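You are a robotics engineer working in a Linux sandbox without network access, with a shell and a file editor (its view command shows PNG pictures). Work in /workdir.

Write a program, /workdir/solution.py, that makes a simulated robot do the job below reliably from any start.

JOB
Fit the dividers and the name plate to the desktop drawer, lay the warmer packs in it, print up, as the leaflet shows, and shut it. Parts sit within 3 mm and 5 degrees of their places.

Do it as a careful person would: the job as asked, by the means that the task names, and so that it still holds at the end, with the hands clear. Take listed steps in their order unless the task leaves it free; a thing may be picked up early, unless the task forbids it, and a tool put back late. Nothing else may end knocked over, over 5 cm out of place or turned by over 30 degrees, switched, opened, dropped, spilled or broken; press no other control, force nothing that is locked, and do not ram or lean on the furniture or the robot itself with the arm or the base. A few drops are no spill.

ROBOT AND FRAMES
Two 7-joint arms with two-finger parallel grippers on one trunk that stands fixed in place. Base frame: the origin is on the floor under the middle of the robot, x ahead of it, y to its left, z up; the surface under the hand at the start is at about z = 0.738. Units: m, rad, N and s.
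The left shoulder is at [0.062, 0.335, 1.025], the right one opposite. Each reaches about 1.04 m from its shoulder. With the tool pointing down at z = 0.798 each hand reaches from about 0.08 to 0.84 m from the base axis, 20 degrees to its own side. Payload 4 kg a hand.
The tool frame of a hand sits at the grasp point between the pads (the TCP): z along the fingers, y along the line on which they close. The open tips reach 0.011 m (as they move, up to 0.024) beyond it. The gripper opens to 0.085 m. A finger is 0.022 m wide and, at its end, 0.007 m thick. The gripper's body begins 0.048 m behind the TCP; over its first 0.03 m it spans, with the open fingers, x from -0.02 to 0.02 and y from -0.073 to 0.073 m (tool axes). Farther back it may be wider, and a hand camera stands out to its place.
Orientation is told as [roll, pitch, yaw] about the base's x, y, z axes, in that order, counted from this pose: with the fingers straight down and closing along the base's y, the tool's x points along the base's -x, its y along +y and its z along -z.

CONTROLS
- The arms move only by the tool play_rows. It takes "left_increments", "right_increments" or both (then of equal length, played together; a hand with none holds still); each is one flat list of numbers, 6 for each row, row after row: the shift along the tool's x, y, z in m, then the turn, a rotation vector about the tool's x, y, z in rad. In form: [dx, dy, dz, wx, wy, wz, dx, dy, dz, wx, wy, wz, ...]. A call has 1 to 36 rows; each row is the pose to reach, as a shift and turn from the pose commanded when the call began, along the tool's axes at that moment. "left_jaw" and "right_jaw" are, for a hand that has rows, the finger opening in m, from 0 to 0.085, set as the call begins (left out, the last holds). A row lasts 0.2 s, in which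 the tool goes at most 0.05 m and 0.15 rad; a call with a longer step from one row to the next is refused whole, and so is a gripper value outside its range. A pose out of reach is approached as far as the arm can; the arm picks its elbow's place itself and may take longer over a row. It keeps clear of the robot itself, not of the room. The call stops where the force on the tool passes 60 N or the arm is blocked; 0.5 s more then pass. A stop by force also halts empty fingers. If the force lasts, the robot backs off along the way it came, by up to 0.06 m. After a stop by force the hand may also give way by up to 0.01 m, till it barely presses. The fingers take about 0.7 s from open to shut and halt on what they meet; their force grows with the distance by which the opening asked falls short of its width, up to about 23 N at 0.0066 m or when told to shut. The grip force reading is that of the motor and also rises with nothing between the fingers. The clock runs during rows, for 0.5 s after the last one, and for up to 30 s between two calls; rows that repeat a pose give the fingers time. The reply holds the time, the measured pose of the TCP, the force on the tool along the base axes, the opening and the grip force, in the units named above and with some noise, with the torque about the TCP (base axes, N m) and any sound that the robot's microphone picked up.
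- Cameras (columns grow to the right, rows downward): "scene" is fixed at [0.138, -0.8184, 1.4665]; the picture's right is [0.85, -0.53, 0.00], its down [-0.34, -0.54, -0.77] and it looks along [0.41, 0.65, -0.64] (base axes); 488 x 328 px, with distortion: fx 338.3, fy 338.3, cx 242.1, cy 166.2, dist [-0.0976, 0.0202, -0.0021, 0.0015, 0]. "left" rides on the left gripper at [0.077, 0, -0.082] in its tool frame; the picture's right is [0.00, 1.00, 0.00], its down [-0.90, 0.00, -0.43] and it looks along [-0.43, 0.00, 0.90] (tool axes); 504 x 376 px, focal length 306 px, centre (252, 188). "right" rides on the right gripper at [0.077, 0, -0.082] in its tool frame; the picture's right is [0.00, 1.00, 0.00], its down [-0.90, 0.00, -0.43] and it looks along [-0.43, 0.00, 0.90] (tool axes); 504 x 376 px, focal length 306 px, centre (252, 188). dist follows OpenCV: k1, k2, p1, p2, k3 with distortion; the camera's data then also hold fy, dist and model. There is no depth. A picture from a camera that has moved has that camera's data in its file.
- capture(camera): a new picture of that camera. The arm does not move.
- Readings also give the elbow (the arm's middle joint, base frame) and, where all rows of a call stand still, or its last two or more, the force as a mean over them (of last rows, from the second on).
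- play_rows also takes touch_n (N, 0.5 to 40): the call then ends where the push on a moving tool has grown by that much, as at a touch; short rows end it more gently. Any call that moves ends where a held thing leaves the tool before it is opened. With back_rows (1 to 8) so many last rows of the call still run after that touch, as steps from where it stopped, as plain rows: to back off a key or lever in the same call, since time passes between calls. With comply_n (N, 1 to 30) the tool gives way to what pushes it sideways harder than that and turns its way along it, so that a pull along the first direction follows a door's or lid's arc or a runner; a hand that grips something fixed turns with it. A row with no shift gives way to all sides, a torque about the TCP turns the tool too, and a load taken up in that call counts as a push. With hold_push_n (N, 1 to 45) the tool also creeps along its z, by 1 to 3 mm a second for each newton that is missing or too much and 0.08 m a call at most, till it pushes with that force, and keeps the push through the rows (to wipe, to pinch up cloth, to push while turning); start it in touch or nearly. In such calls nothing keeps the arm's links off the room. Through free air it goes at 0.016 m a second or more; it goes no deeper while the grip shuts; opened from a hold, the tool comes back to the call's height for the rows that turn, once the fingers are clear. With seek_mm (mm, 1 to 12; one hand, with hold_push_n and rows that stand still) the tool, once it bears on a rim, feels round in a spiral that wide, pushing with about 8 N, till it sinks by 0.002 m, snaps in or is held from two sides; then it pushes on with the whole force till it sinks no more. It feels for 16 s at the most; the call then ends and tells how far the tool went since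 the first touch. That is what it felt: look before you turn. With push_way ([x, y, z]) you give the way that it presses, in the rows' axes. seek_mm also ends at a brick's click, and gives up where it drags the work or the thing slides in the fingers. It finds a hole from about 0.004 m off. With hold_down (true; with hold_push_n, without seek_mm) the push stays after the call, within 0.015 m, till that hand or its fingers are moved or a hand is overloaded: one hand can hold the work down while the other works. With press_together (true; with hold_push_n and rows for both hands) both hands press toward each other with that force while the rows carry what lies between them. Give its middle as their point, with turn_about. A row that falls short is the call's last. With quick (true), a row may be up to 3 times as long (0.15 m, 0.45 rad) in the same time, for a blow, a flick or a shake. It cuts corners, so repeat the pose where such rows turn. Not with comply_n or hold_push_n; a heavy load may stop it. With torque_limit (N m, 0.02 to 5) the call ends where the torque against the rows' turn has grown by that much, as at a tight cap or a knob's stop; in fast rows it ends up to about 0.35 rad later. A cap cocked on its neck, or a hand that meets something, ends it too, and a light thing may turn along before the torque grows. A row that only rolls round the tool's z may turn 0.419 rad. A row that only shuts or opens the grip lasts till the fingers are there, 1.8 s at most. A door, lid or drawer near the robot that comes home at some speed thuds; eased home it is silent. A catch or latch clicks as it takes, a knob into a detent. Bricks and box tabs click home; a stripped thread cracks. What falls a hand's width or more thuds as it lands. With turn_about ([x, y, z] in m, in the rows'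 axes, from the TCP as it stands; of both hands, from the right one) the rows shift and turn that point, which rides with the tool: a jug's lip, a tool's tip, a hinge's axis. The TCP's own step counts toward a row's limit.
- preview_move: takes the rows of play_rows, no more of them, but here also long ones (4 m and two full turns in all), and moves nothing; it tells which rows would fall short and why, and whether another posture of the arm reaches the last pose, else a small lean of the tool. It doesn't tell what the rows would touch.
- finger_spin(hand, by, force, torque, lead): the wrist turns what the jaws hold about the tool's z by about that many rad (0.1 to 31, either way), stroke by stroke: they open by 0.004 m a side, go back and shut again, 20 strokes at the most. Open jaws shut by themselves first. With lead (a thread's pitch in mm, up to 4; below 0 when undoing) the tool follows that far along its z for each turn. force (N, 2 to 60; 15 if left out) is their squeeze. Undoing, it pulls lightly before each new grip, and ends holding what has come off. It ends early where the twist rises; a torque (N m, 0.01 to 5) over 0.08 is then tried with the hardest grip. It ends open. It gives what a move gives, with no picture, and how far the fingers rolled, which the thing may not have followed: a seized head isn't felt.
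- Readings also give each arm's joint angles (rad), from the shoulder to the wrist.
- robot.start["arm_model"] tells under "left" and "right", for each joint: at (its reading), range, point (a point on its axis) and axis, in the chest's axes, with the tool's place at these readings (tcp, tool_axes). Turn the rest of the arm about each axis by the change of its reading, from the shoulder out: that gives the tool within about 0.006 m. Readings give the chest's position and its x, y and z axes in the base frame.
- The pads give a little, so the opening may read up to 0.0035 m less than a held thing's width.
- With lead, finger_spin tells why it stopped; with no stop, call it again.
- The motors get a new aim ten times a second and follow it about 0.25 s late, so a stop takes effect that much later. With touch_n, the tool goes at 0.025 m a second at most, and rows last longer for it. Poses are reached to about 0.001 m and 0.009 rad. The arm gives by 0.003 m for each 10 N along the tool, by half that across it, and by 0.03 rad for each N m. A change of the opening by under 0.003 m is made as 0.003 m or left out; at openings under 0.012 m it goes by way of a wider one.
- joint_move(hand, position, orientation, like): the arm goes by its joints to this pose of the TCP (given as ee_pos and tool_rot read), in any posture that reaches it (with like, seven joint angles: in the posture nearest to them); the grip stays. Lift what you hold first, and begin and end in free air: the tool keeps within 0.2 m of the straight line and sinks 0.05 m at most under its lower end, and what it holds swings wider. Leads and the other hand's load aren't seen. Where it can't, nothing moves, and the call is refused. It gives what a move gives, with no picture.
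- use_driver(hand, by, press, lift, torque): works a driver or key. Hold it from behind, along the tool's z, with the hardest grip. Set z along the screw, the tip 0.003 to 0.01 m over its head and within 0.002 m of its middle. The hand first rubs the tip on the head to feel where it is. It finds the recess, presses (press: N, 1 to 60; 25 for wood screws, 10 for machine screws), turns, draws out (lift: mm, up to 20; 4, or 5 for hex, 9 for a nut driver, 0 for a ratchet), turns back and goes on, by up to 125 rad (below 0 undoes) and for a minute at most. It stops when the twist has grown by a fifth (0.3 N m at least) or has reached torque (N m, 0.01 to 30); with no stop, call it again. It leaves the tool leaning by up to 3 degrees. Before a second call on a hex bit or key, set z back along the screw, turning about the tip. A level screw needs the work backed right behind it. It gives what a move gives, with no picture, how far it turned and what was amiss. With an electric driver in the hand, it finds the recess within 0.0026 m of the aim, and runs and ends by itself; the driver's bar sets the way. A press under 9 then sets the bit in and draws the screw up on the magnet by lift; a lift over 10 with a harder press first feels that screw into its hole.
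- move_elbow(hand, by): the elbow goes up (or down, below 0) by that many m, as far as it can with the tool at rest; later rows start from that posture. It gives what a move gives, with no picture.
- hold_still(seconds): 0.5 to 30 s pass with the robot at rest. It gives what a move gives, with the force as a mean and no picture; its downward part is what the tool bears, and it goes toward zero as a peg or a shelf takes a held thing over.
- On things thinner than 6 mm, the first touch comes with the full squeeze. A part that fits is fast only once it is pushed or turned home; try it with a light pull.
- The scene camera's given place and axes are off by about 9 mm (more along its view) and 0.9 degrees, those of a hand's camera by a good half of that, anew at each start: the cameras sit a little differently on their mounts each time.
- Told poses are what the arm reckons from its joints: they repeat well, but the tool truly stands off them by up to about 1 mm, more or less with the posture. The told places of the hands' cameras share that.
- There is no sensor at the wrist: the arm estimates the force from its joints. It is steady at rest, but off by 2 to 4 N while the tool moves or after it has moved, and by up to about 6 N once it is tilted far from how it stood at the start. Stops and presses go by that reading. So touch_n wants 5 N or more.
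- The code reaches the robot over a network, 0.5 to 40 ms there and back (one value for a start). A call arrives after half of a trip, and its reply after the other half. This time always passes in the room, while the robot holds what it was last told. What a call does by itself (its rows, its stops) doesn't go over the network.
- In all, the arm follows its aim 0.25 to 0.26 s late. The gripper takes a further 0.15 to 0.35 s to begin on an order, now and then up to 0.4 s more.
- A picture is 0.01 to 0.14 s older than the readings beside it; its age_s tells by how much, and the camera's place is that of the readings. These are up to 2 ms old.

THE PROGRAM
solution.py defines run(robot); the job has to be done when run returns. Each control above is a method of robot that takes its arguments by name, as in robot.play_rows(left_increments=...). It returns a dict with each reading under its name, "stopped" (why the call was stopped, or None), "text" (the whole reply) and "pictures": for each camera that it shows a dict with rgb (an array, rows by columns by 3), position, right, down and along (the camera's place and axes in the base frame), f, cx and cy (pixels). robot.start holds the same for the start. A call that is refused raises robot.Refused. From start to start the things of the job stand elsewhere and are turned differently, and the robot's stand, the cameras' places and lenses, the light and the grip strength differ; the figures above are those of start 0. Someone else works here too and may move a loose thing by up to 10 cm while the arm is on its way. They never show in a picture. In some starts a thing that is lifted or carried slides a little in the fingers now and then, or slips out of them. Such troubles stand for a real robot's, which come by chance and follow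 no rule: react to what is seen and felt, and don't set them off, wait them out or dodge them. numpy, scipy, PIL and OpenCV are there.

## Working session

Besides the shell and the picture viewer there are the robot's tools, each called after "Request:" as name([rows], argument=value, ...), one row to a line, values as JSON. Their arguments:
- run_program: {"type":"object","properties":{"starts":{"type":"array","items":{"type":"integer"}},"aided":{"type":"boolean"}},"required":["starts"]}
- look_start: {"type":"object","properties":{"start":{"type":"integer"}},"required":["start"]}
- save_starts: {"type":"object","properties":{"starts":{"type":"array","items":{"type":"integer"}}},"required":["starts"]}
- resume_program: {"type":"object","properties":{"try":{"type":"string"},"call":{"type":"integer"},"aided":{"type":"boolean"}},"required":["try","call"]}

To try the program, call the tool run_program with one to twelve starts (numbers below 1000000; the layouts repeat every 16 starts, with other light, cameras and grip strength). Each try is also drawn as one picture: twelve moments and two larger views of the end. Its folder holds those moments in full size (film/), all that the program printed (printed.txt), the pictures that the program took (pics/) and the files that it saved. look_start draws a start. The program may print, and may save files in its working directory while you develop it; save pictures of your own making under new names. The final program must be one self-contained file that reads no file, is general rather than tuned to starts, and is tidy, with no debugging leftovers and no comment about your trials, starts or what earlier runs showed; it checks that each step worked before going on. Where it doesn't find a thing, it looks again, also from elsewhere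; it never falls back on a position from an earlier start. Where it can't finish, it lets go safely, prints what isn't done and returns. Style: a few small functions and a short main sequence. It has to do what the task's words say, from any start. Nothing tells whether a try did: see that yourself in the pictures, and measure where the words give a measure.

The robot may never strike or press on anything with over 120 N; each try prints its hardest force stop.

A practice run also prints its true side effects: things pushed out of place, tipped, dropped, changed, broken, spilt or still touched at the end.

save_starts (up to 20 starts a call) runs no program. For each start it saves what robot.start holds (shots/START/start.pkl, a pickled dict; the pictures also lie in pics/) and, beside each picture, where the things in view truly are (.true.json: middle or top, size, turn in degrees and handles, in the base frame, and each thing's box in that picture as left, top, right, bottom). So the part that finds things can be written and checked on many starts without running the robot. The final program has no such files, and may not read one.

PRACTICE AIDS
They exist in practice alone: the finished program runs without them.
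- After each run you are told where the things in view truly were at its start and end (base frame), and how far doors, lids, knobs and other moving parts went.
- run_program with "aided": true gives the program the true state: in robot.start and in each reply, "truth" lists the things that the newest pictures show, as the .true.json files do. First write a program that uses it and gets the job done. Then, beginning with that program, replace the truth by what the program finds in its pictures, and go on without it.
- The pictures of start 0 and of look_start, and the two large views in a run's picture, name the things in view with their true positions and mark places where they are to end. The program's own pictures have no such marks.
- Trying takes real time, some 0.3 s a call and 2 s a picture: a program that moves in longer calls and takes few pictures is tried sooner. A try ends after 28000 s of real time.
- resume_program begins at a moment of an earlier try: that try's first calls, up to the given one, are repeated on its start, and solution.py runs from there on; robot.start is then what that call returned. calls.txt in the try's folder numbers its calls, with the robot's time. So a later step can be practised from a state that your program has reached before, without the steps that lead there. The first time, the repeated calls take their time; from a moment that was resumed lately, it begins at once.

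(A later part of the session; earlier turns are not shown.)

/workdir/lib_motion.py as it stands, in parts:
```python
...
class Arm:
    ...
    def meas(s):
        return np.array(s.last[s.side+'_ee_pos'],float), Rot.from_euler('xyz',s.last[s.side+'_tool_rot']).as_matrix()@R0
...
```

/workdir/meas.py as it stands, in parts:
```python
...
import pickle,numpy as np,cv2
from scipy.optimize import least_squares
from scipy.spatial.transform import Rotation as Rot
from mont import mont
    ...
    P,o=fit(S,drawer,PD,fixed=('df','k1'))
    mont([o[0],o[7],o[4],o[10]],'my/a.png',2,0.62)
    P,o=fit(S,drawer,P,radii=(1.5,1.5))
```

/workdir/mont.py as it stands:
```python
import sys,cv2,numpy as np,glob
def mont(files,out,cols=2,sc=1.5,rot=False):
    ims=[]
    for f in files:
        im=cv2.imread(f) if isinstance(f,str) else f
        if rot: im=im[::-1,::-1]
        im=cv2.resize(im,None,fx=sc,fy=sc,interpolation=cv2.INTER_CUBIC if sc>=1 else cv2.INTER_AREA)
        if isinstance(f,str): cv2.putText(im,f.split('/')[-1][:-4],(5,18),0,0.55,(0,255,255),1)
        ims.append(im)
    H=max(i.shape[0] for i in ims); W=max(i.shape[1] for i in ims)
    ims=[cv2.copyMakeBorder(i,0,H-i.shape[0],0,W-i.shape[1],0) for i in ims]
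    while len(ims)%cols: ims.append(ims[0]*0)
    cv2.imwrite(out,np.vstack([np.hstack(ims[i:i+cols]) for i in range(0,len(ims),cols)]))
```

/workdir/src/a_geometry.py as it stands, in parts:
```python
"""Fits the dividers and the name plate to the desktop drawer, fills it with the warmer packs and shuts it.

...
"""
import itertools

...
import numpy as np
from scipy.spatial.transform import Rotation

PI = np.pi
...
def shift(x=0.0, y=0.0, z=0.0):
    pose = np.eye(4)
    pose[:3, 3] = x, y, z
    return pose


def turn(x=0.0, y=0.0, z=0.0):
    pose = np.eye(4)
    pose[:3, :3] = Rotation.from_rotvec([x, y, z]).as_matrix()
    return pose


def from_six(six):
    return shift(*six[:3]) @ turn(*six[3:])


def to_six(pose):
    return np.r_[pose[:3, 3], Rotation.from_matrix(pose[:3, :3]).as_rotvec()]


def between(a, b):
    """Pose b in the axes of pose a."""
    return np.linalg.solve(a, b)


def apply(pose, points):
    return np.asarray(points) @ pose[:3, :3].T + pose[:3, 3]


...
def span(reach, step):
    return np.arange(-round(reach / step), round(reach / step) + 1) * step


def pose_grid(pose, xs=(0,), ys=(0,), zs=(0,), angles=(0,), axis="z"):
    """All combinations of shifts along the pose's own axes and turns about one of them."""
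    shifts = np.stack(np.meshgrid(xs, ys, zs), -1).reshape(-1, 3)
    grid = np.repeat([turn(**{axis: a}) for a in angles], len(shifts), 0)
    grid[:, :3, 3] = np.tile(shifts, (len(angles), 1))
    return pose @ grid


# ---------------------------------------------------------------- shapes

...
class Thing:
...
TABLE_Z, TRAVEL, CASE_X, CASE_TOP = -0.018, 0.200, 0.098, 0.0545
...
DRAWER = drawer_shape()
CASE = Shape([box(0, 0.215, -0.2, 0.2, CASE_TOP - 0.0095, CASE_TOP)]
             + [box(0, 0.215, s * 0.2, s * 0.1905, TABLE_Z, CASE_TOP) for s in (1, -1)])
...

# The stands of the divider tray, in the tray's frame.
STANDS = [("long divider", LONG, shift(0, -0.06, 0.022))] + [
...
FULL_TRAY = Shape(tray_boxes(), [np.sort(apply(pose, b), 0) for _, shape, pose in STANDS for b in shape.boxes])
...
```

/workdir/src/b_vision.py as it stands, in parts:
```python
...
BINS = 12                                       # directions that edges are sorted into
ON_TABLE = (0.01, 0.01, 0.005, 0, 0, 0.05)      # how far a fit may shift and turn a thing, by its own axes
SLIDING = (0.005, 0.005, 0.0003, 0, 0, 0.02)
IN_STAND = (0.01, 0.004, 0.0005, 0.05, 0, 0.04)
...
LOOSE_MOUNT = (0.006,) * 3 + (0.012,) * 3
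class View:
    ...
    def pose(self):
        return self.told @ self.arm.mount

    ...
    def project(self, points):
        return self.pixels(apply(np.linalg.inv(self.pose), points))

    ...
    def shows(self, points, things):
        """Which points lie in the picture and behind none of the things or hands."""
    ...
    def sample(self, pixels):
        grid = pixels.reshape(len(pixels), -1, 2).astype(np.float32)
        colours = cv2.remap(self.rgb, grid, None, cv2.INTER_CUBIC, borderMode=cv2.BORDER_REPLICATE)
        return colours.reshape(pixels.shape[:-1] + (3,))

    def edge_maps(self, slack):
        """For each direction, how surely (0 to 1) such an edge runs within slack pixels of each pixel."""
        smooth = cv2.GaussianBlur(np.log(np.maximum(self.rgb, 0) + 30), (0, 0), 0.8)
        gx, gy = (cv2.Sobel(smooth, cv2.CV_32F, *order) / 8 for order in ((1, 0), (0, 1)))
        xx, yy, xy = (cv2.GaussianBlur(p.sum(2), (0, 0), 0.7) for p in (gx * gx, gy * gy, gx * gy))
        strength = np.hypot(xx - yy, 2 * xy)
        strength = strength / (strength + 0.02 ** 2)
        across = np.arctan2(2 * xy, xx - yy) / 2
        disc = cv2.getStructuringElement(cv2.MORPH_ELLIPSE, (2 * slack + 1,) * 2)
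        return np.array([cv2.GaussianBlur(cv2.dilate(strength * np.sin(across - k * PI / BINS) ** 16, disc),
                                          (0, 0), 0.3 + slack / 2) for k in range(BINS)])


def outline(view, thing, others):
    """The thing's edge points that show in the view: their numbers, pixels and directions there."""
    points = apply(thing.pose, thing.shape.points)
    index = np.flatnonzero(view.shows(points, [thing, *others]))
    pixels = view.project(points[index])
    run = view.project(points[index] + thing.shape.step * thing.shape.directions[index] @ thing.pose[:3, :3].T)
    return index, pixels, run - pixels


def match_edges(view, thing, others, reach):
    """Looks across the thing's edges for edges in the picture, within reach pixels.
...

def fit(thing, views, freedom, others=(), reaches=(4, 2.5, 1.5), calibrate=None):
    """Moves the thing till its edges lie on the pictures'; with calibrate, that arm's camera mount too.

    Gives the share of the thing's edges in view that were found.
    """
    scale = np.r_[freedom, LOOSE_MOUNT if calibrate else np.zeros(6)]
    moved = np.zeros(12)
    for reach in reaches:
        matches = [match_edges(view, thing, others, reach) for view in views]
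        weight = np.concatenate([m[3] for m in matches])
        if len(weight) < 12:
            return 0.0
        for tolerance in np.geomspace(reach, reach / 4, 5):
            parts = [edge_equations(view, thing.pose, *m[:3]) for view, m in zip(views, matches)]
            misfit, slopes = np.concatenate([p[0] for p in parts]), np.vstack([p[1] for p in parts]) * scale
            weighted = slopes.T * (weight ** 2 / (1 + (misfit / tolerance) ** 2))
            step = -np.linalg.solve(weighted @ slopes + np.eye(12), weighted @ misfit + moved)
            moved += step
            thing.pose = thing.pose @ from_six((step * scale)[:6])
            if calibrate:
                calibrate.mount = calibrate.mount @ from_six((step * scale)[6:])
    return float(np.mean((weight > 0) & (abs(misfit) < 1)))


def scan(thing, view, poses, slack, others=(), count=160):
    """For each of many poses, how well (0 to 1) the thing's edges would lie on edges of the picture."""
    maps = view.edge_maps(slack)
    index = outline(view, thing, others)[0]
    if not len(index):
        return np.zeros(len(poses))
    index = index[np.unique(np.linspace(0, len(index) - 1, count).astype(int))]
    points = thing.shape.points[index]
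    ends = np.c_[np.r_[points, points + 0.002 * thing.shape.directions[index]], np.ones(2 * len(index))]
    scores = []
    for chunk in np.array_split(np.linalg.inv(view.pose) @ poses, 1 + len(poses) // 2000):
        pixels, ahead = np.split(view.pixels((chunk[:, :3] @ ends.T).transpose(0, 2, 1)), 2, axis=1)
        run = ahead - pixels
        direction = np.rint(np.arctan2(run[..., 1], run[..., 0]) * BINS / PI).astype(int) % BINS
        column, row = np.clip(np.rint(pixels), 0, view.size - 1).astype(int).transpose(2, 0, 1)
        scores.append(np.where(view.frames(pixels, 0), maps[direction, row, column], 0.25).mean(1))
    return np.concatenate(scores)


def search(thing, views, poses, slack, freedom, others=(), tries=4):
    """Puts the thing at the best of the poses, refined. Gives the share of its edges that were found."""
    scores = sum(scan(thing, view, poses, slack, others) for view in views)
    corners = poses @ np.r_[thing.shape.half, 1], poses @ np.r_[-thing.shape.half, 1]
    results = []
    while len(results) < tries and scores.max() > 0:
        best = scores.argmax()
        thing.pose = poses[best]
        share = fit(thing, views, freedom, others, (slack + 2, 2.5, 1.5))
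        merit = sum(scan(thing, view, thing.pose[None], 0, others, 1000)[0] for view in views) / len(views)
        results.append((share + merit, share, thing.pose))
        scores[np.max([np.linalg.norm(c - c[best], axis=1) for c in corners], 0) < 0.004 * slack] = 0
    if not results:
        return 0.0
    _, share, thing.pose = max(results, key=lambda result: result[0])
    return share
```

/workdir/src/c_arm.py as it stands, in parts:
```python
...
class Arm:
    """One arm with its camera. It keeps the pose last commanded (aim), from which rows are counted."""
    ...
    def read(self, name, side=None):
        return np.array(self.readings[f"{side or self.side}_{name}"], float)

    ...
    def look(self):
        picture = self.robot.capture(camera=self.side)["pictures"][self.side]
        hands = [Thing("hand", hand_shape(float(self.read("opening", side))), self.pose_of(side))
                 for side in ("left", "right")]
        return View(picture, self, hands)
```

```bash
cd /workdir && cat > rep.py <<'EOF'
import pickle,glob,time,numpy as np,cv2,types
from mont import mont
np.set_printoptions(suppress=True,linewidth=200,precision=2)
for _f in sorted(glob.glob('/workdir/src/[a-z]_*.py')): exec(compile(open(_f).read(),_f,'exec'))
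def load(run):
    log=pickle.load(open(glob.glob(f'/workdir/runs/{run}/log.pkl')[-1],'rb'))
    rob=types.SimpleNamespace(start=log[0][2]); rd=dict(rob.start)
    arms={s:Arm(rob,s,rd) for s in ('left','right')}; views=[]
    for i,(n,kw,r,st) in enumerate(log):
        if n=='capture' and kw['camera']!='scene':
            rob.capture=lambda camera:r
            v=arms[kw['camera']].look(); v.truth=r.get('truth'); v.call=i; v.stack=st; v.tool={s:a.pose for s,a in arms.items()}; views.append(v)
        elif n not in('capture','note'): rd.update(r)
    return log,arms,views
def draw(v,things,sc=2,others=()):
    im=cv2.resize(np.clip(v.rgb[:,:,::-1]*1.15,0,255).astype(np.uint8),None,fx=sc,fy=sc,interpolation=cv2.INTER_CUBIC)
    for t in things:
        o=[x for x in list(things)+list(others) if x is not t]
        for u in outline(v,t,o)[1]: im[int((u[1]+.5)*sc),int((u[0]+.5)*sc)]=(255,128,0)
        p,f,n,w=match_edges(v,t,o,1.5); uv=v.project(apply(t.pose,p))
        for u,e,ww in zip(uv,np.linalg.norm(uv-f,axis=1),w): cv2.circle(im,(int((u[0]+.5)*sc),int((u[1]+.5)*sc)),1 if sc>1.5 else 0,(0,255,0) if e<1 and ww>0 else (0,0,255),-1)
    cv2.putText(im,f'{v.call} {v.arm.side}',(5,18),0,0.55,(0,255,255),1)
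    return im
def six(p): return to_six(p)*1000
EOF
cat > t1.py <<'EOF'
from rep import *
ims=[]
for s in (0,8,15,9):
    log,arms,V=load(f'008_start{s}'); L=arms['left']
    T={t['name']:t for e in log for t in e[2]['truth']}
    d=Thing('drawer',DRAWER,shift(0.54,0.02,0.758)); t=time.time()
    case=Thing('case',CASE,d.pose@shift(CASE_X-0.03))
    sh=search(d,[V[2]],pose_grid(d.pose,span(.1,.008),span(.2,.008),[0],span(.45,.035)),4,ON_TABLE,[],tries=5)
    print(s,'search',round(sh,2),six(d.pose),round(time.time()-t,1),T['desktop drawer']['centre']); t=time.time()
    now=T['desktop drawer']['now']; case.pose=d.pose@shift(CASE_X-0.2+now)
    for side in arms:
        vs=[v for v in V[2:] if v.arm.side==side and ('tour' in v.stack or v is V[2])]
        if not vs: continue
        sh=fit(d,vs,ON_TABLE,[case],(10,7,4,2.5,1.5,1.5),arms[side])
        print('  cal',side,len(vs),round(sh,2),six(d.pose),six(arms[side].mount),round(time.time()-t,1), apply(np.linalg.inv(d.pose),T['desktop drawer']['centre'])*1000)
        for v in vs:
            e=Thing('d',DRAWER,d.pose); sh=fit(e,[v],ON_TABLE,[case]); print('     view',round(sh,2),six(between(d.pose,e.pose)))
    tr=Thing('tray',FULL_TRAY,shift(0.6,0.35,d.pose[2,3]+TABLE_Z)); t=time.time()
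    sh=search(tr,[V[1]],pose_grid(tr.pose,span(.2,.008),span(.22,.006),[0],span(.5,.03)),3,ON_TABLE,[],tries=5)
    print('  tray',round(sh,2),six(tr.pose),round(time.time()-t,1),T['divider tray']['centre'],T['divider tray']['foot_top_z'],T['divider tray']['yaw']+90)
    ims.append(draw(V[1],[tr],1.6))
mont(ims,'my/a.png',2,1)
EOF
python3 t1.py
```

```text
0 search 0.7 [ 550.87 -106.07  756.62    0.      0.   -197.07] 2.1 [0.512, -0.102, 0.766]
  cal left 4 0.71 [ 548.37 -107.69  755.      0.      0.   -195.28] [ 2.45 -1.01  1.12 -9.34 -2.73 -2.85] 0.8 [-36.78  -1.48  11.  ]
     view 0.78 [-0.17  0.32  0.13  0.    0.    0.69]
     view 0.82 [-0.17 -0.38  0.39  0.    0.    1.2 ]
     view 0.74 [ 0.06 -0.12 -0.28  0.    0.   -0.58]
     view 0.43 [-0.1   0.85 -0.3   0.    0.   -4.98]
  tray 0.82 [ 644.73  216.06  738.82    0.      0.   -226.71] 3.0 [0.646, 0.215, 0.747] [0.738, 0.756] -13.0
8 search 0.37 [556.53 161.37 761.98   0.     0.   211.05] 2.0 [0.543, 0.153, 0.758]
  cal left 5 0.33 [559.17 163.1  759.48   0.     0.   197.23] [-2.75  2.74  5.37  6.05 -0.37 11.07] 0.6 [-17.84  -6.74  -1.48]
     view 0.46 [-0.83 -0.05 -0.63  0.    0.   -0.46]
     view 0.47 [  0.36   0.82  -0.64   0.     0.   -12.03]
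     view 0.35 [3.04 0.33 0.95 0.   0.   5.86]
     view 0.29 [ 0.16 -1.67  1.09  0.    0.   -3.14]
     view 0.36 [ 3.07  3.25  3.66  0.    0.   -2.09]
  cal right 2 0.55 [556.6  166.72 767.8    0.     0.   189.61] [ 1.37  7.17 -6.51 -0.54 -7.73  4.66] 1.1 [-15.94 -10.91  -9.8 ]
     view 0.6 [ 0.18  0.04 -0.1   0.    0.   -1.17]
     view 0.39 [-0.04 -0.3   0.    0.    0.   -6.5 ]
  tray 0.77 [572.63 491.42 723.61   0.     0.   162.77] 2.8 [0.566, 0.493, 0.74] [0.731, 0.749] 10.0
15 search 0.8 [ 597.1    43.54  756.26    0.      0.   -239.62] 2.2 [0.563, 0.05, 0.771]
  cal left 5 0.84 [ 597.61   42.05  759.84    0.      0.   -242.12] [ 2.75  1.95 -3.32  4.9  -2.71  3.21] 0.7 [-35.51  -0.58  11.16]
     view 0.91 [-0.02 -0.13  0.51  0.    0.   -0.41]
     view 0.82 [ 0.06 -0.07 -0.04  0.    0.    0.47]
     view 0.83 [-0.06  0.17 -0.12  0.    0.    0.06]
     view 0.82 [-0.24 -0.14 -0.11  0.    0.   -2.29]
     view 0.87 [-0.07 -0.01  0.19  0.    0.    2.3 ]
  cal right 2 0.69 [ 594.43   39.77  761.71    0.      0.   -243.43] [-1.01  2.49  7.97  0.9  -0.15 12.06] 1.4 [-32.97   2.35   9.29]
     view 0.76 [-0.03  0.04 -0.03  0.    0.   -0.62]
     view 0.7 [ 2.23 -1.3   1.83  0.    0.   -2.83]
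  tray 0.92 [ 733.04  338.08  744.39    0.      0.   -272.69] 2.6 [0.734, 0.338, 0.752] [0.743, 0.761] -15.0
9 search 0.62 [ 557.58   21.49  755.5     0.      0.   -170.97] 2.1 [0.522, 0.02, 0.76]
  cal left 5 0.48 [ 556.24   20.76  754.7     0.      0.   -173.03] [-1.74 -2.17 -0.14 -8.34  4.24  8.87] 0.8 [-33.6   -6.64   5.3 ]
     view 0.61 [ 0.09  0.12  1.08  0.    0.   -5.54]
     view 0.59 [ 0.67  0.62 -2.3   0.    0.   -4.34]
     view 0.42 [ 0.21  0.33 -1.32  0.    0.    5.44]
     view 0.5 [-0.13  0.05  0.41  0.    0.   -0.22]
     view 0.5 [-0.17 -0.31  0.39  0.    0.    0.57]
  cal right 4 0.61 [ 557.07   15.66  750.22    0.      0.   -168.93] [-0.87 -4.6   1.51 -1.77  0.72  0.02] 1.7 [-35.3   -1.62   9.78]
     view 0.62 [-0.07 -0.13  0.2   0.    0.   -2.78]
     view 0.71 [0.54 0.41 0.52 0.   0.   0.93]
     view 0.83 [-0.03  0.01 -3.37  0.    0.    0.87]
     view 0.58 [-0.62 -0.25 -0.62  0.    0.    2.6 ]
  tray 0.89 [ 686.33  317.01  725.44    0.      0.   -139.28] 2.8 [0.686, 0.317, 0.741] [0.732, 0.75] -8.0
```

View /workdir/my/a.png

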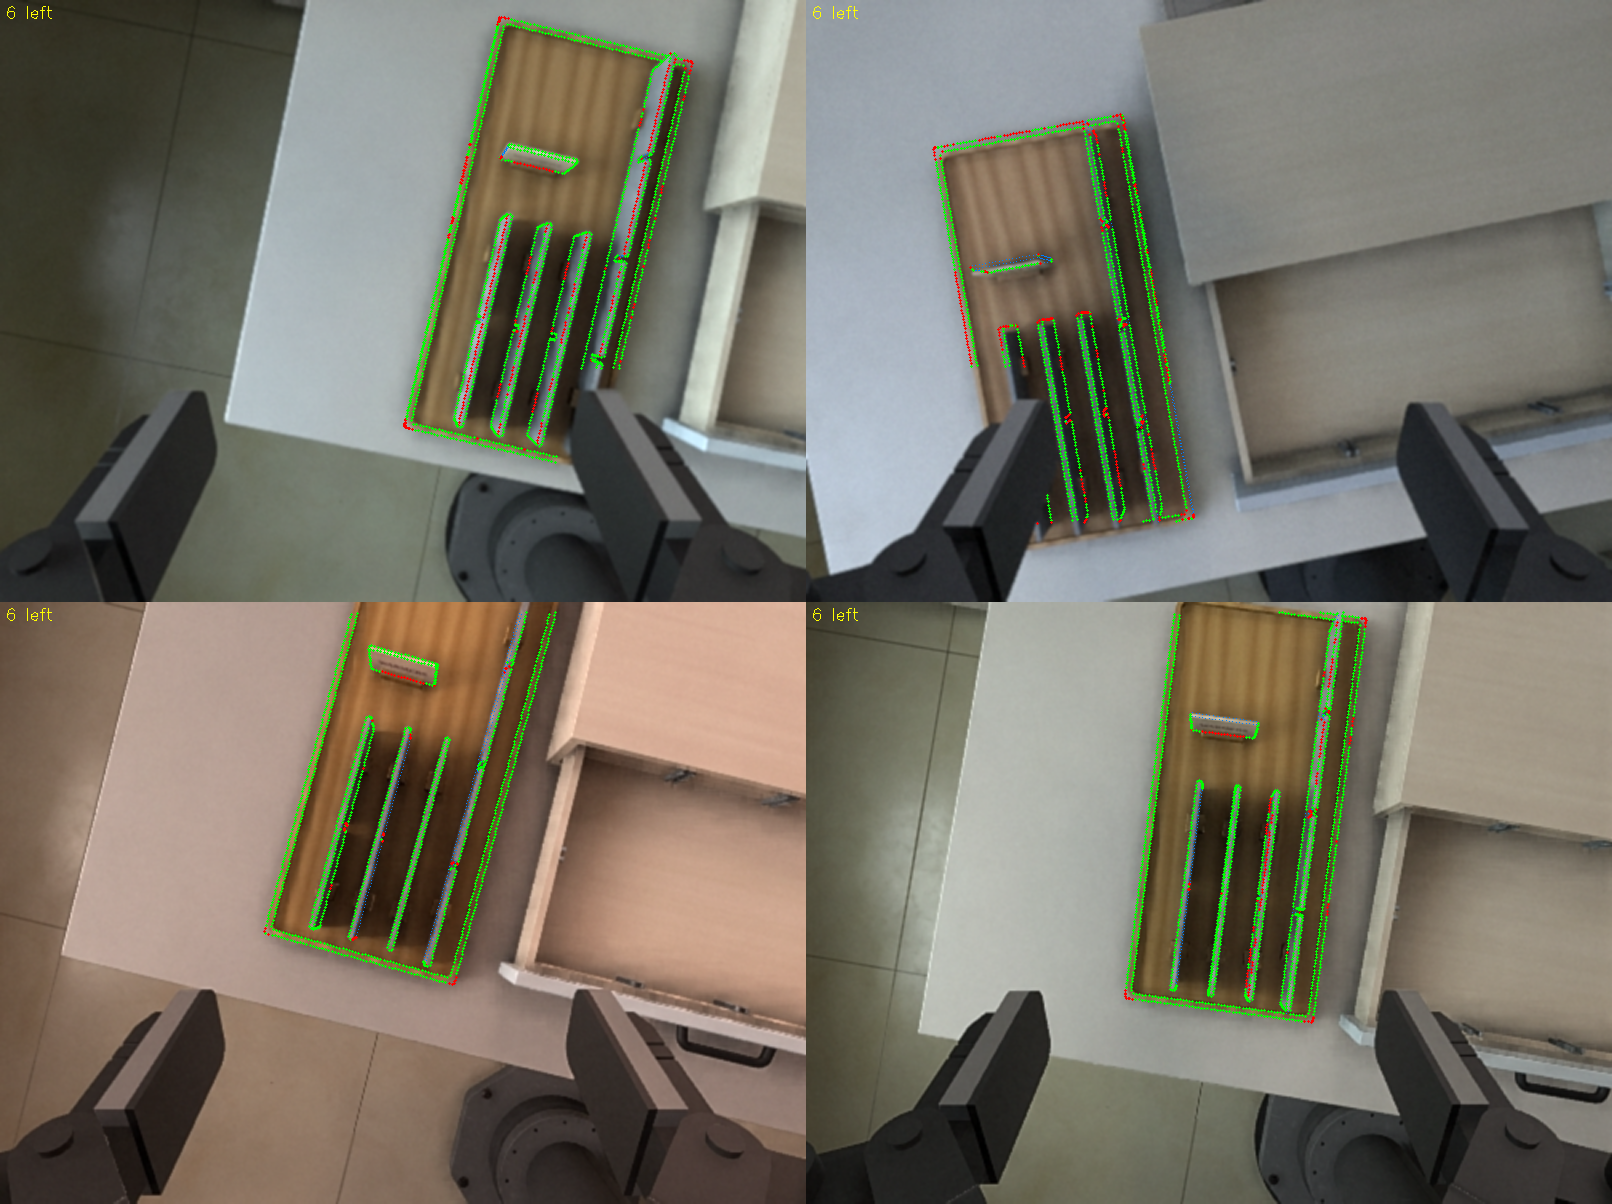

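```bash
cd /workdir && python3 - <<'EOF'
s=open('src/b_vision.py').read()
i=s.index('def scan(')
s=s[:i]+'''def scan(thing, view, poses, slack, others=(), count=160):
    """For each of many poses, how well (0 to 1) the thing's edges would lie on edges of the picture."""
    maps = view.edge_maps(slack)
    index, pixels, run = outline(view, thing, others)
    if not len(index):
        return np.zeros(len(poses))
    cell, crowd = np.unique(pixels // 6 @ [1, 1000], return_inverse=True, return_counts=True)[1:]
    worth = np.cumsum(np.minimum(np.linalg.norm(run, axis=1), 12 / crowd[cell]))
    index = index[np.searchsorted(worth, (np.arange(count) + 0.5) / count * worth[-1])]
    points = thing.shape.points[index]
    ends = np.c_[np.r_[points, points + 0.002 * thing.shape.directions[index]], np.ones(2 * count)].T
    scores = []
    for chunk in np.array_split(np.linalg.inv(view.pose) @ poses, 1 + len(poses) // 1000):
        x, y, z = (chunk[:, :3].reshape(-1, 4) @ ends).astype(np.float32).reshape(len(chunk), 3, -1).swapaxes(0, 1)
        zoom = float(view.focal) / np.maximum(z, 1e-3)
        (u, u_next), (v, v_next) = np.split(x * zoom, 2, 1), np.split(y * zoom, 2, 1)
        direction = np.rint(np.arctan2(v_next - v, u_next - u) * (BINS / PI)).astype(int) % BINS
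        column, row = (np.clip(np.rint(w + float(middle)), 0, int(size) - 1).astype(int)
                       for w, middle, size in zip((u, v), view.centre, view.size))
        scores.append(maps[direction, row, column].mean(1))
    return np.concatenate(scores)


def search(thing, views, extent, freedom, others=()):
    """Seeks the thing within extent (shifts and turns, by its own axes), from coarse to fine, then fits it.

    Gives the share of its edges that were found.
    """
    extent, random = np.array(extent, float), np.random.default_rng(0)
    pixel = min(np.linalg.norm(between(view.pose, thing.pose)[:3, 3]) / view.focal for view in views)
    half = thing.shape.half
    unit = pixel / np.r_[1, 1, 1, np.sqrt(half @ half - half ** 2)] * (extent > 0)
    slack = 2
    while np.prod(1 + 2 * np.round(extent / (2 * slack * unit + 1e-9))) > 150000:
        slack += 1
    axes = [span(reach, 2 * slack * step + 1e-9) for reach, step in zip(extent, unit)]
    trials = np.stack(np.meshgrid(*axes), -1).reshape(-1, 6)
    while True:
        poses = thing.pose @ from_six(trials)
        scores = sum(scan(thing, view, poses, slack, others, 120 if len(poses) > 9000 else 300) for view in views)
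        order = np.argsort(-scores)
        if slack == 0:
            break
        kept = trials[order[:30 * slack]]
        trials = np.r_[kept, np.resize(kept, (4000, 6)) + random.normal(0, 0.7 * slack, (4000, 6)) * unit]
        slack = slack * 2 // 3
    thing.pose = poses[order[0]]
    return fit(thing, views, freedom, others, (2.5, 1.5, 1.5))


def calibrate(arm, thing, views, others):
    """Finds how the arm's camera sits on its mount, and the thing's pose, from views from several sides."""
    points, seen = thing.shape.points[::20], []
    for view in views:
        alone = Thing(thing.name, thing.shape, thing.pose)
        search(alone, [view], (0.02, 0.02, 0.02, 0, 0, 0.03), ANY_WAY, others)
        shown = points[view.shows(apply(alone.pose, points), others)]
        seen.append((shown, view.project(apply(alone.pose, shown))))

    def misfit(change):
        arm.mount, pose = from_six(change[:6]), thing.pose @ shift(*change[6:9]) @ turn(z=change[9])
        return np.concatenate([(view.project(apply(pose, shown)) - pixels).ravel()
                               for view, (shown, pixels) in zip(views, seen)] + [change[:6] / LOOSE_MOUNT])

    change = least_squares(misfit, np.zeros(10), loss="soft_l1", x_scale=0.01).x
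    arm.mount, thing.pose = from_six(change[:6]), thing.pose @ shift(*change[6:9]) @ turn(z=change[9])
    return fit(thing, views, ON_TABLE, others, (3, 2, 1.5), arm)


'''
s=s.replace("reaches=(4, 2.5, 1.5), calibrate=None)","reaches=(4, 2.5, 1.5), arm=None)").replace("with calibrate, that arm's camera mount too","if an arm is given, its camera's mount too").replace("LOOSE_MOUNT if calibrate else","LOOSE_MOUNT if arm else").replace("""            if calibrate:
                calibrate.mount = calibrate.mount @""","""            if arm:
                arm.mount = arm.mount @""")
s=s.replace("SLIDING =","ANY_WAY = (0.01, 0.01, 0.01, 0.02, 0.02, 0.05)\nSLIDING =")
a=s.index('    def edge_maps'); b=s.index('def outline')
s=s[:a]+'''    @functools.cached_property
    def edges(self):
        """For each direction, how surely (0 to 1) an edge runs that way through each pixel."""
        smooth = cv2.GaussianBlur(np.log(self.rgb + 30), (0, 0), 0.7)
        gx, gy = (cv2.Sobel(smooth, cv2.CV_32F, *order) / 8 for order in ((1, 0), (0, 1)))
        xx, yy, xy = (cv2.GaussianBlur(p.sum(2), (0, 0), 0.7) for p in (gx * gx, gy * gy, gx * gy))
        strength = np.hypot(xx - yy, 2 * xy) ** 0.75
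        strength = strength / (strength + 0.03 ** 1.5)
        across = np.arctan2(2 * xy, xx - yy) / 2
        return [strength * np.sin(across - k * PI / BINS) ** 16 for k in range(BINS)]

    def edge_maps(self, slack):
        """The edges, widened by slack pixels. The border stands for all that is out of the picture."""
        disc = cv2.getStructuringElement(cv2.MORPH_ELLIPSE, (2 * slack + 1,) * 2)
        maps = np.array([cv2.GaussianBlur(cv2.dilate(edges, disc), (0, 0), 0.3 + slack / 2) for edges in self.edges])
        maps[:, [0, -1]] = maps[:, :, [0, -1]] = 0.2
        return maps


'''+s[b:]
open('src/b_vision.py','w').write(s)
s=open('src/a_geometry.py').read()
s=s.replace("import itertools","import functools\nimport itertools").replace("from scipy.spatial","from scipy.optimize import least_squares\nfrom scipy.spatial")
s=s.replace('''def from_six(six):
    return shift(*six[:3]) @ turn(*six[3:])
''','''def from_six(six):
    """The pose, or poses, of a shift and a rotation vector."""
    six = np.asarray(six, float)
    pose = np.zeros(six.shape[:-1] + (4, 4))
    pose[..., :3, :3], pose[..., :3, 3], pose[..., 3, 3] = Rotation.from_rotvec(six[..., 3:]).as_matrix(), six[..., :3], 1
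    return pose
''')
a=s.index('def pose_grid'); b=s.index('# ---------------------------------------------------------------- shapes')
s=s[:a]+s[b:]
open('src/a_geometry.py','w').write(s)
EOF
cat > t1.py <<'EOF'
from rep import *
ims=[];out={}
for s in (0,8,15,9):
    log,arms,V=load(f'008_start{s}'); L=arms['left']
    T={t['name']:t for e in log for t in e[2]['truth']}
    d=Thing('drawer',DRAWER,shift(0.54,0.02,0.758)); t=time.time()
    case=Thing('case',CASE,d.pose@shift(CASE_X-0.04))
    sh=search(d,[V[2]],(.1,.2,.01,0,0,.45),ON_TABLE,[case])
    case.pose=d.pose@shift(CASE_X-0.05); sc=search(case,[V[2]],(.06,0,0,0,0,0),(.005,0,0,0,0,0))
    print(s,'search',round(sh,2),six(d.pose),round(time.time()-t,1),apply(np.linalg.inv(d.pose),T['desktop drawer']['centre'])*1000,'case',round(sc,2),between(d.pose,case.pose)[0,3]-CASE_X+.2,T['desktop drawer']['now']); t=time.time()
    for side in arms:
        vs=[v for v in V[2:] if v.arm.side==side and ('tour' in v.stack or v is V[2])]
        if not vs: continue
        sh=calibrate(arms[side],d,vs,[case]); out[s,side]=(d.pose,arms[side].mount,T['desktop drawer']['now'],[v.call for v in vs])
        print('  cal',side,len(vs),round(sh,2),six(d.pose),six(arms[side].mount),round(time.time()-t,1), apply(np.linalg.inv(d.pose),T['desktop drawer']['centre'])*1000)
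        for v in vs:
            e=Thing('d',DRAWER,d.pose); sh=fit(e,[v],ON_TABLE,[case]); print('     view',round(sh,2),six(between(d.pose,e.pose))[[0,1,2,5]])
            if s==8: ims.append(draw(v,[d],1.25,[case]))
    tr=Thing('tray',FULL_TRAY,shift(0.6,0.35,d.pose[2,3]+TABLE_Z)); t=time.time()
    sh=search(tr,[V[1]],(.2,.22,0,0,0,.5),ON_TABLE)
    print('  tray',round(sh,2),six(tr.pose),round(time.time()-t,1),T['divider tray']['centre'],T['divider tray']['foot_top_z'],T['divider tray']['yaw']+90)
mont(ims[:6],'my/a.png',3,1); pickle.dump(out,open('my/cal.pkl','wb'))
EOF
python3 t1.py
```

```text
0 search 0.81 [ 550.82 -106.08  756.61    0.      0.   -198.24] 0.8 [-38.86  -3.65   9.39] case 0.72 0.1941474266762199 0.1948
  cal left 4 0.75 [ 546.7  -109.18  754.88    0.      0.   -196.46] [ 4.01  0.29  1.23 -9.35 -2.62 -1.54] 1.8 [-35.44   0.27  11.12]
     view 0.78 [0.03 0.23 0.19 0.52]
     view 0.83 [ 0.03 -0.16 -0.09  0.86]
     view 0.74 [ 0.16 -0.01  0.25 -0.62]
     view 0.65 [ 0.17  0.1  -0.75  0.19]
  tray 0.82 [ 643.25  214.37  738.71    0.      0.   -228.04] 0.7 [0.646, 0.215, 0.747] [0.738, 0.756] -13.0
8 search 0.8 [577.8  155.5  742.52   0.     0.   197.33] 0.7 [-34.62   4.37  15.48] case 0.6 0.18178410542027545 0.1805
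  cal left 5 0.78 [577.61 159.68 747.17   0.     0.   203.27] [-3.24 -2.63 -3.97 -5.54 -1.84 -5.93] 1.9 [-35.24   0.44  10.83]
     view 0.9 [-0.08  0.04  0.01 -0.77]
     view 0.86 [ 0.07  0.06 -0.12  1.04]
     view 0.73 [ 0.27 -0.13 -0.11 -1.33]
     view 0.69 [-0.76 -0.15  0.01 -4.02]
     view 0.79 [0.11 0.41 0.84 1.61]
  cal right 2 0.82 [579.69 158.26 746.25   0.     0.   199.09] [  0.39   4.21   1.09 -11.9    1.8   -1.46] 3.4 [-37.     2.1   11.75]
     view 0.9 [-0.03 -0.04  0.03  0.75]
     view 0.75 [ 0.05 -0.01 -0.01 -1.  ]
  tray 0.85 [565.38 491.7  731.71   0.     0.   176.19] 0.6 [0.566, 0.493, 0.74] [0.731, 0.749] 10.0
15 search 0.91 [ 597.21   43.47  756.63    0.      0.   -239.7 ] 0.7 [-34.78  -1.78  14.37] case 0.73 0.18936840142228323 0.1889
  cal left 5 0.84 [ 597.61   42.04  759.85    0.      0.   -242.17] [ 2.73  1.95 -3.33  4.89 -2.66  3.25] 2.0 [-35.51  -0.57  11.15]
     view 0.91 [-0.02 -0.13  0.5  -0.41]
     view 0.82 [ 0.05 -0.06 -0.04  0.46]
     view 0.83 [-0.05  0.18 -0.12  0.06]
     view 0.82 [-0.23 -0.13 -0.11 -2.17]
     view 0.87 [-0.08 -0.    0.18  2.37]
  cal right 2 0.72 [ 597.12   38.07  760.15    0.      0.   -231.34] [-0.33  0.64 10.62  1.81 -0.06 -0.44] 3.3 [-35.95   3.79  10.85]
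     view 0.75 [-0.    0.    0.01  0.64]
     view 0.71 [ 0.08 -0.08  0.04 -1.25]
  tray 0.86 [ 726.02  339.99  744.6     0.      0.   -272.96] 0.6 [0.734, 0.338, 0.752] [0.743, 0.761] -15.0
9 search 0.94 [ 559.93   13.51  739.8     0.      0.   -169.61] 0.7 [-38.48  -0.    20.2 ] case 0.67 0.19098992885912552 0.1908
  cal left 5 0.86 [ 557.37   14.58  748.51    0.      0.   -170.86] [ 0.63 -1.15 -8.62 -8.65 -4.04  1.66] 2.1 [-35.77  -0.67  11.49]
     view 0.93 [-0.14  0.29  0.04  0.14]
     view 0.87 [ 0.13  0.05 -0.21  0.68]
     view 0.87 [ 0.12 -0.54  0.02  0.29]
     view 0.81 [-0.17  0.12 -0.2  -2.31]
     view 0.89 [-0.04  0.15  0.26  0.2 ]
  cal right 4 0.81 [ 556.73   13.98  749.19    0.      0.   -172.38] [-0.43 -3.21 -1.8   6.1  -4.31  3.73] 4.2 [-35.25  -0.03  10.81]
     view 0.8 [ 0.11  0.09 -0.44  0.25]
     view 0.83 [-0.   -0.07  0.17  0.11]
     view 0.77 [-0.35 -0.11 -0.18 -2.82]
     view 0.85 [-0.03  0.07  0.17  0.84]
  tray 0.93 [ 685.29  319.09  733.45    0.      0.   -131.62] 0.6 [0.686, 0.317, 0.741] [0.732, 0.75] -8.0
```

View /workdir/my/a.png

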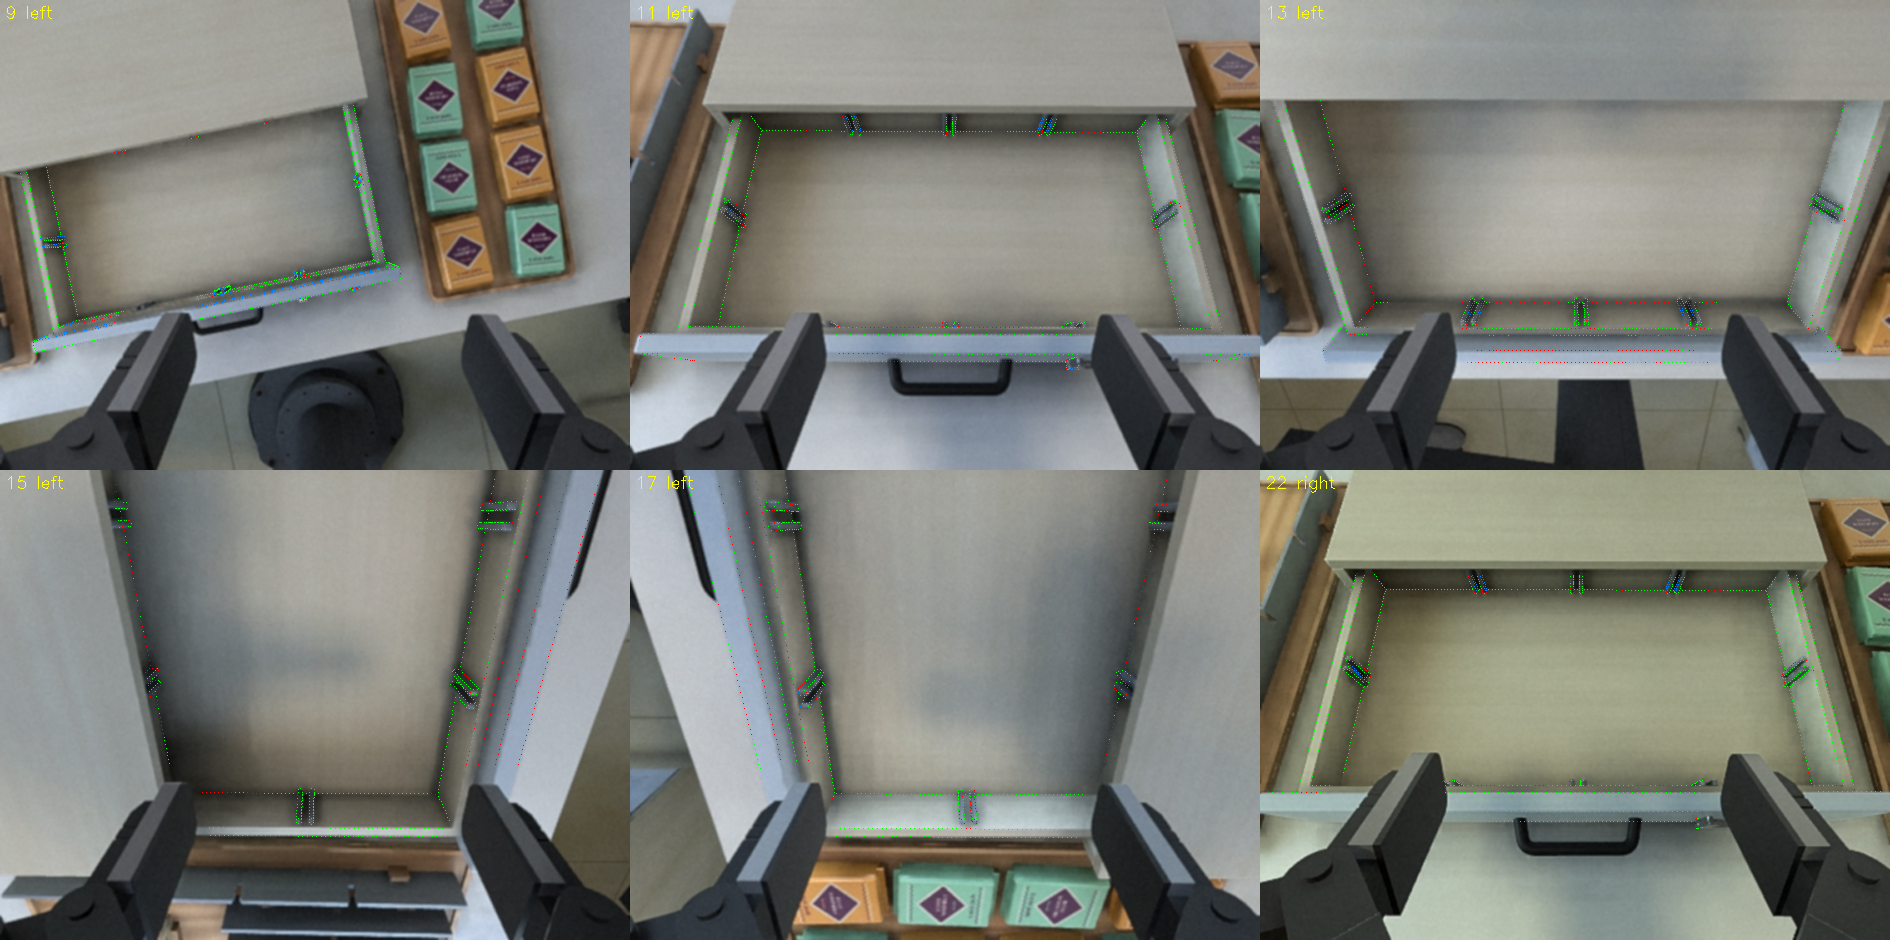

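```bash
cd /workdir && cat > t2.py <<'EOF'
from rep import *
import meas,io,contextlib
cal=pickle.load(open('my/cal.pkl','rb')); R=[]
for (s,side),(pose,mount,now,calls) in cal.items():
    if len(calls)<4: continue
    log,arms,V=load(f'008_start{s}'); S=[log[c][2]['pictures'][side] for c in calls]
    P=dict(meas.PD); P.update(hx=.095,hy=.18,t=.007,tb=.007,h=.0345,fx=-.114,ft=.012,fh=.052,fb=-.0115,fy=.1975,uh=.055,ut=.0095,gh=.031,gd=.0045,g0=.0026,g1=.0056,ux=.098-.2+now)
    P.update(zip('XYZA',to_six(pose)[[0,1,2,5]])); P.update(zip(['c0','c1','c2','w0','w1','w2'],to_six(mount)))
    with contextlib.redirect_stdout(io.StringIO()): P,o=meas.fit(S,meas.drawer,P,fixed=('df','k1'),radii=(2,1.5,1.5))
    R.append(P)
for k in 'hx hy t h fx ft fh fb fy uh uy ut g0 g1 gd gh gy'.split(): print(k,np.array([p[k] for p in R])*1000)
log,arms,V=load('008_start9'); pose,arms['right'].mount,_,_=cal[9,'right']
ims=[]
T={tuple(t['centre']):t for e in log for t in e[2]['truth'] if 'pack' in t['name']}
for t in T.values():
    P=shift(*t['centre'])@turn(z=np.radians(t['yaw']+90))
    g=np.stack(np.meshgrid(span(.055,.00025),span(.04,.00025)[::-1],[0.01]),-1)[:,:,0]
    v=min([V[0]]+V[-2:],key=lambda v:np.linalg.norm(v.pose[:3,3]-P[:3,3])+(~v.shows(apply(P,g[::40,::40].reshape(-1,3)),[])).mean())
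    im=np.clip(v.sample(v.project(apply(P,g)))[:,:,::-1]*1.2,0,255).astype(np.uint8).copy()
    cv2.rectangle(im,(220-172,160-112),(220+172,160+112),(0,0,255)); cv2.drawMarker(im,(220,160),(0,255,255)); ims.append(im)
mont(ims,'my/a.png',4,1)
EOF
python3 t2.py
```

```text
hx [95.61 95.82 95.69 95.35 95.21]
hy [180.61 180.88 180.69 180.54 179.75]
t [6.74 6.83 6.72 6.62 6.74]
h [34.14 33.89 33.73 34.04 33.94]
fx [-113.93 -113.92 -114.   -113.51 -113.92]
ft [11.28 11.59 11.34 11.22 11.7 ]
fh [53.44 54.46 52.89 53.07 52.47]
fb [-18.76 -16.85 -17.29 -19.02 -16.01]
fy [197.6  196.89 198.73 197.79 196.31]
uh [55.42 55.67 55.35 55.35 54.66]
uy [200.52 200.25 200.26 200.02 199.73]
ut [9.21 9.18 9.33 9.79 9.19]
g0 [2.6  2.4  2.19 2.35 2.3 ]
g1 [5.96 5.89 5.89 6.01 6.05]
gd [4.92 5.43 4.92 4.49 4.21]
gh [35.73 30.36 36.3  22.8  27.19]
gy [90.54 90.18 90.75 90.97 90.96]
```

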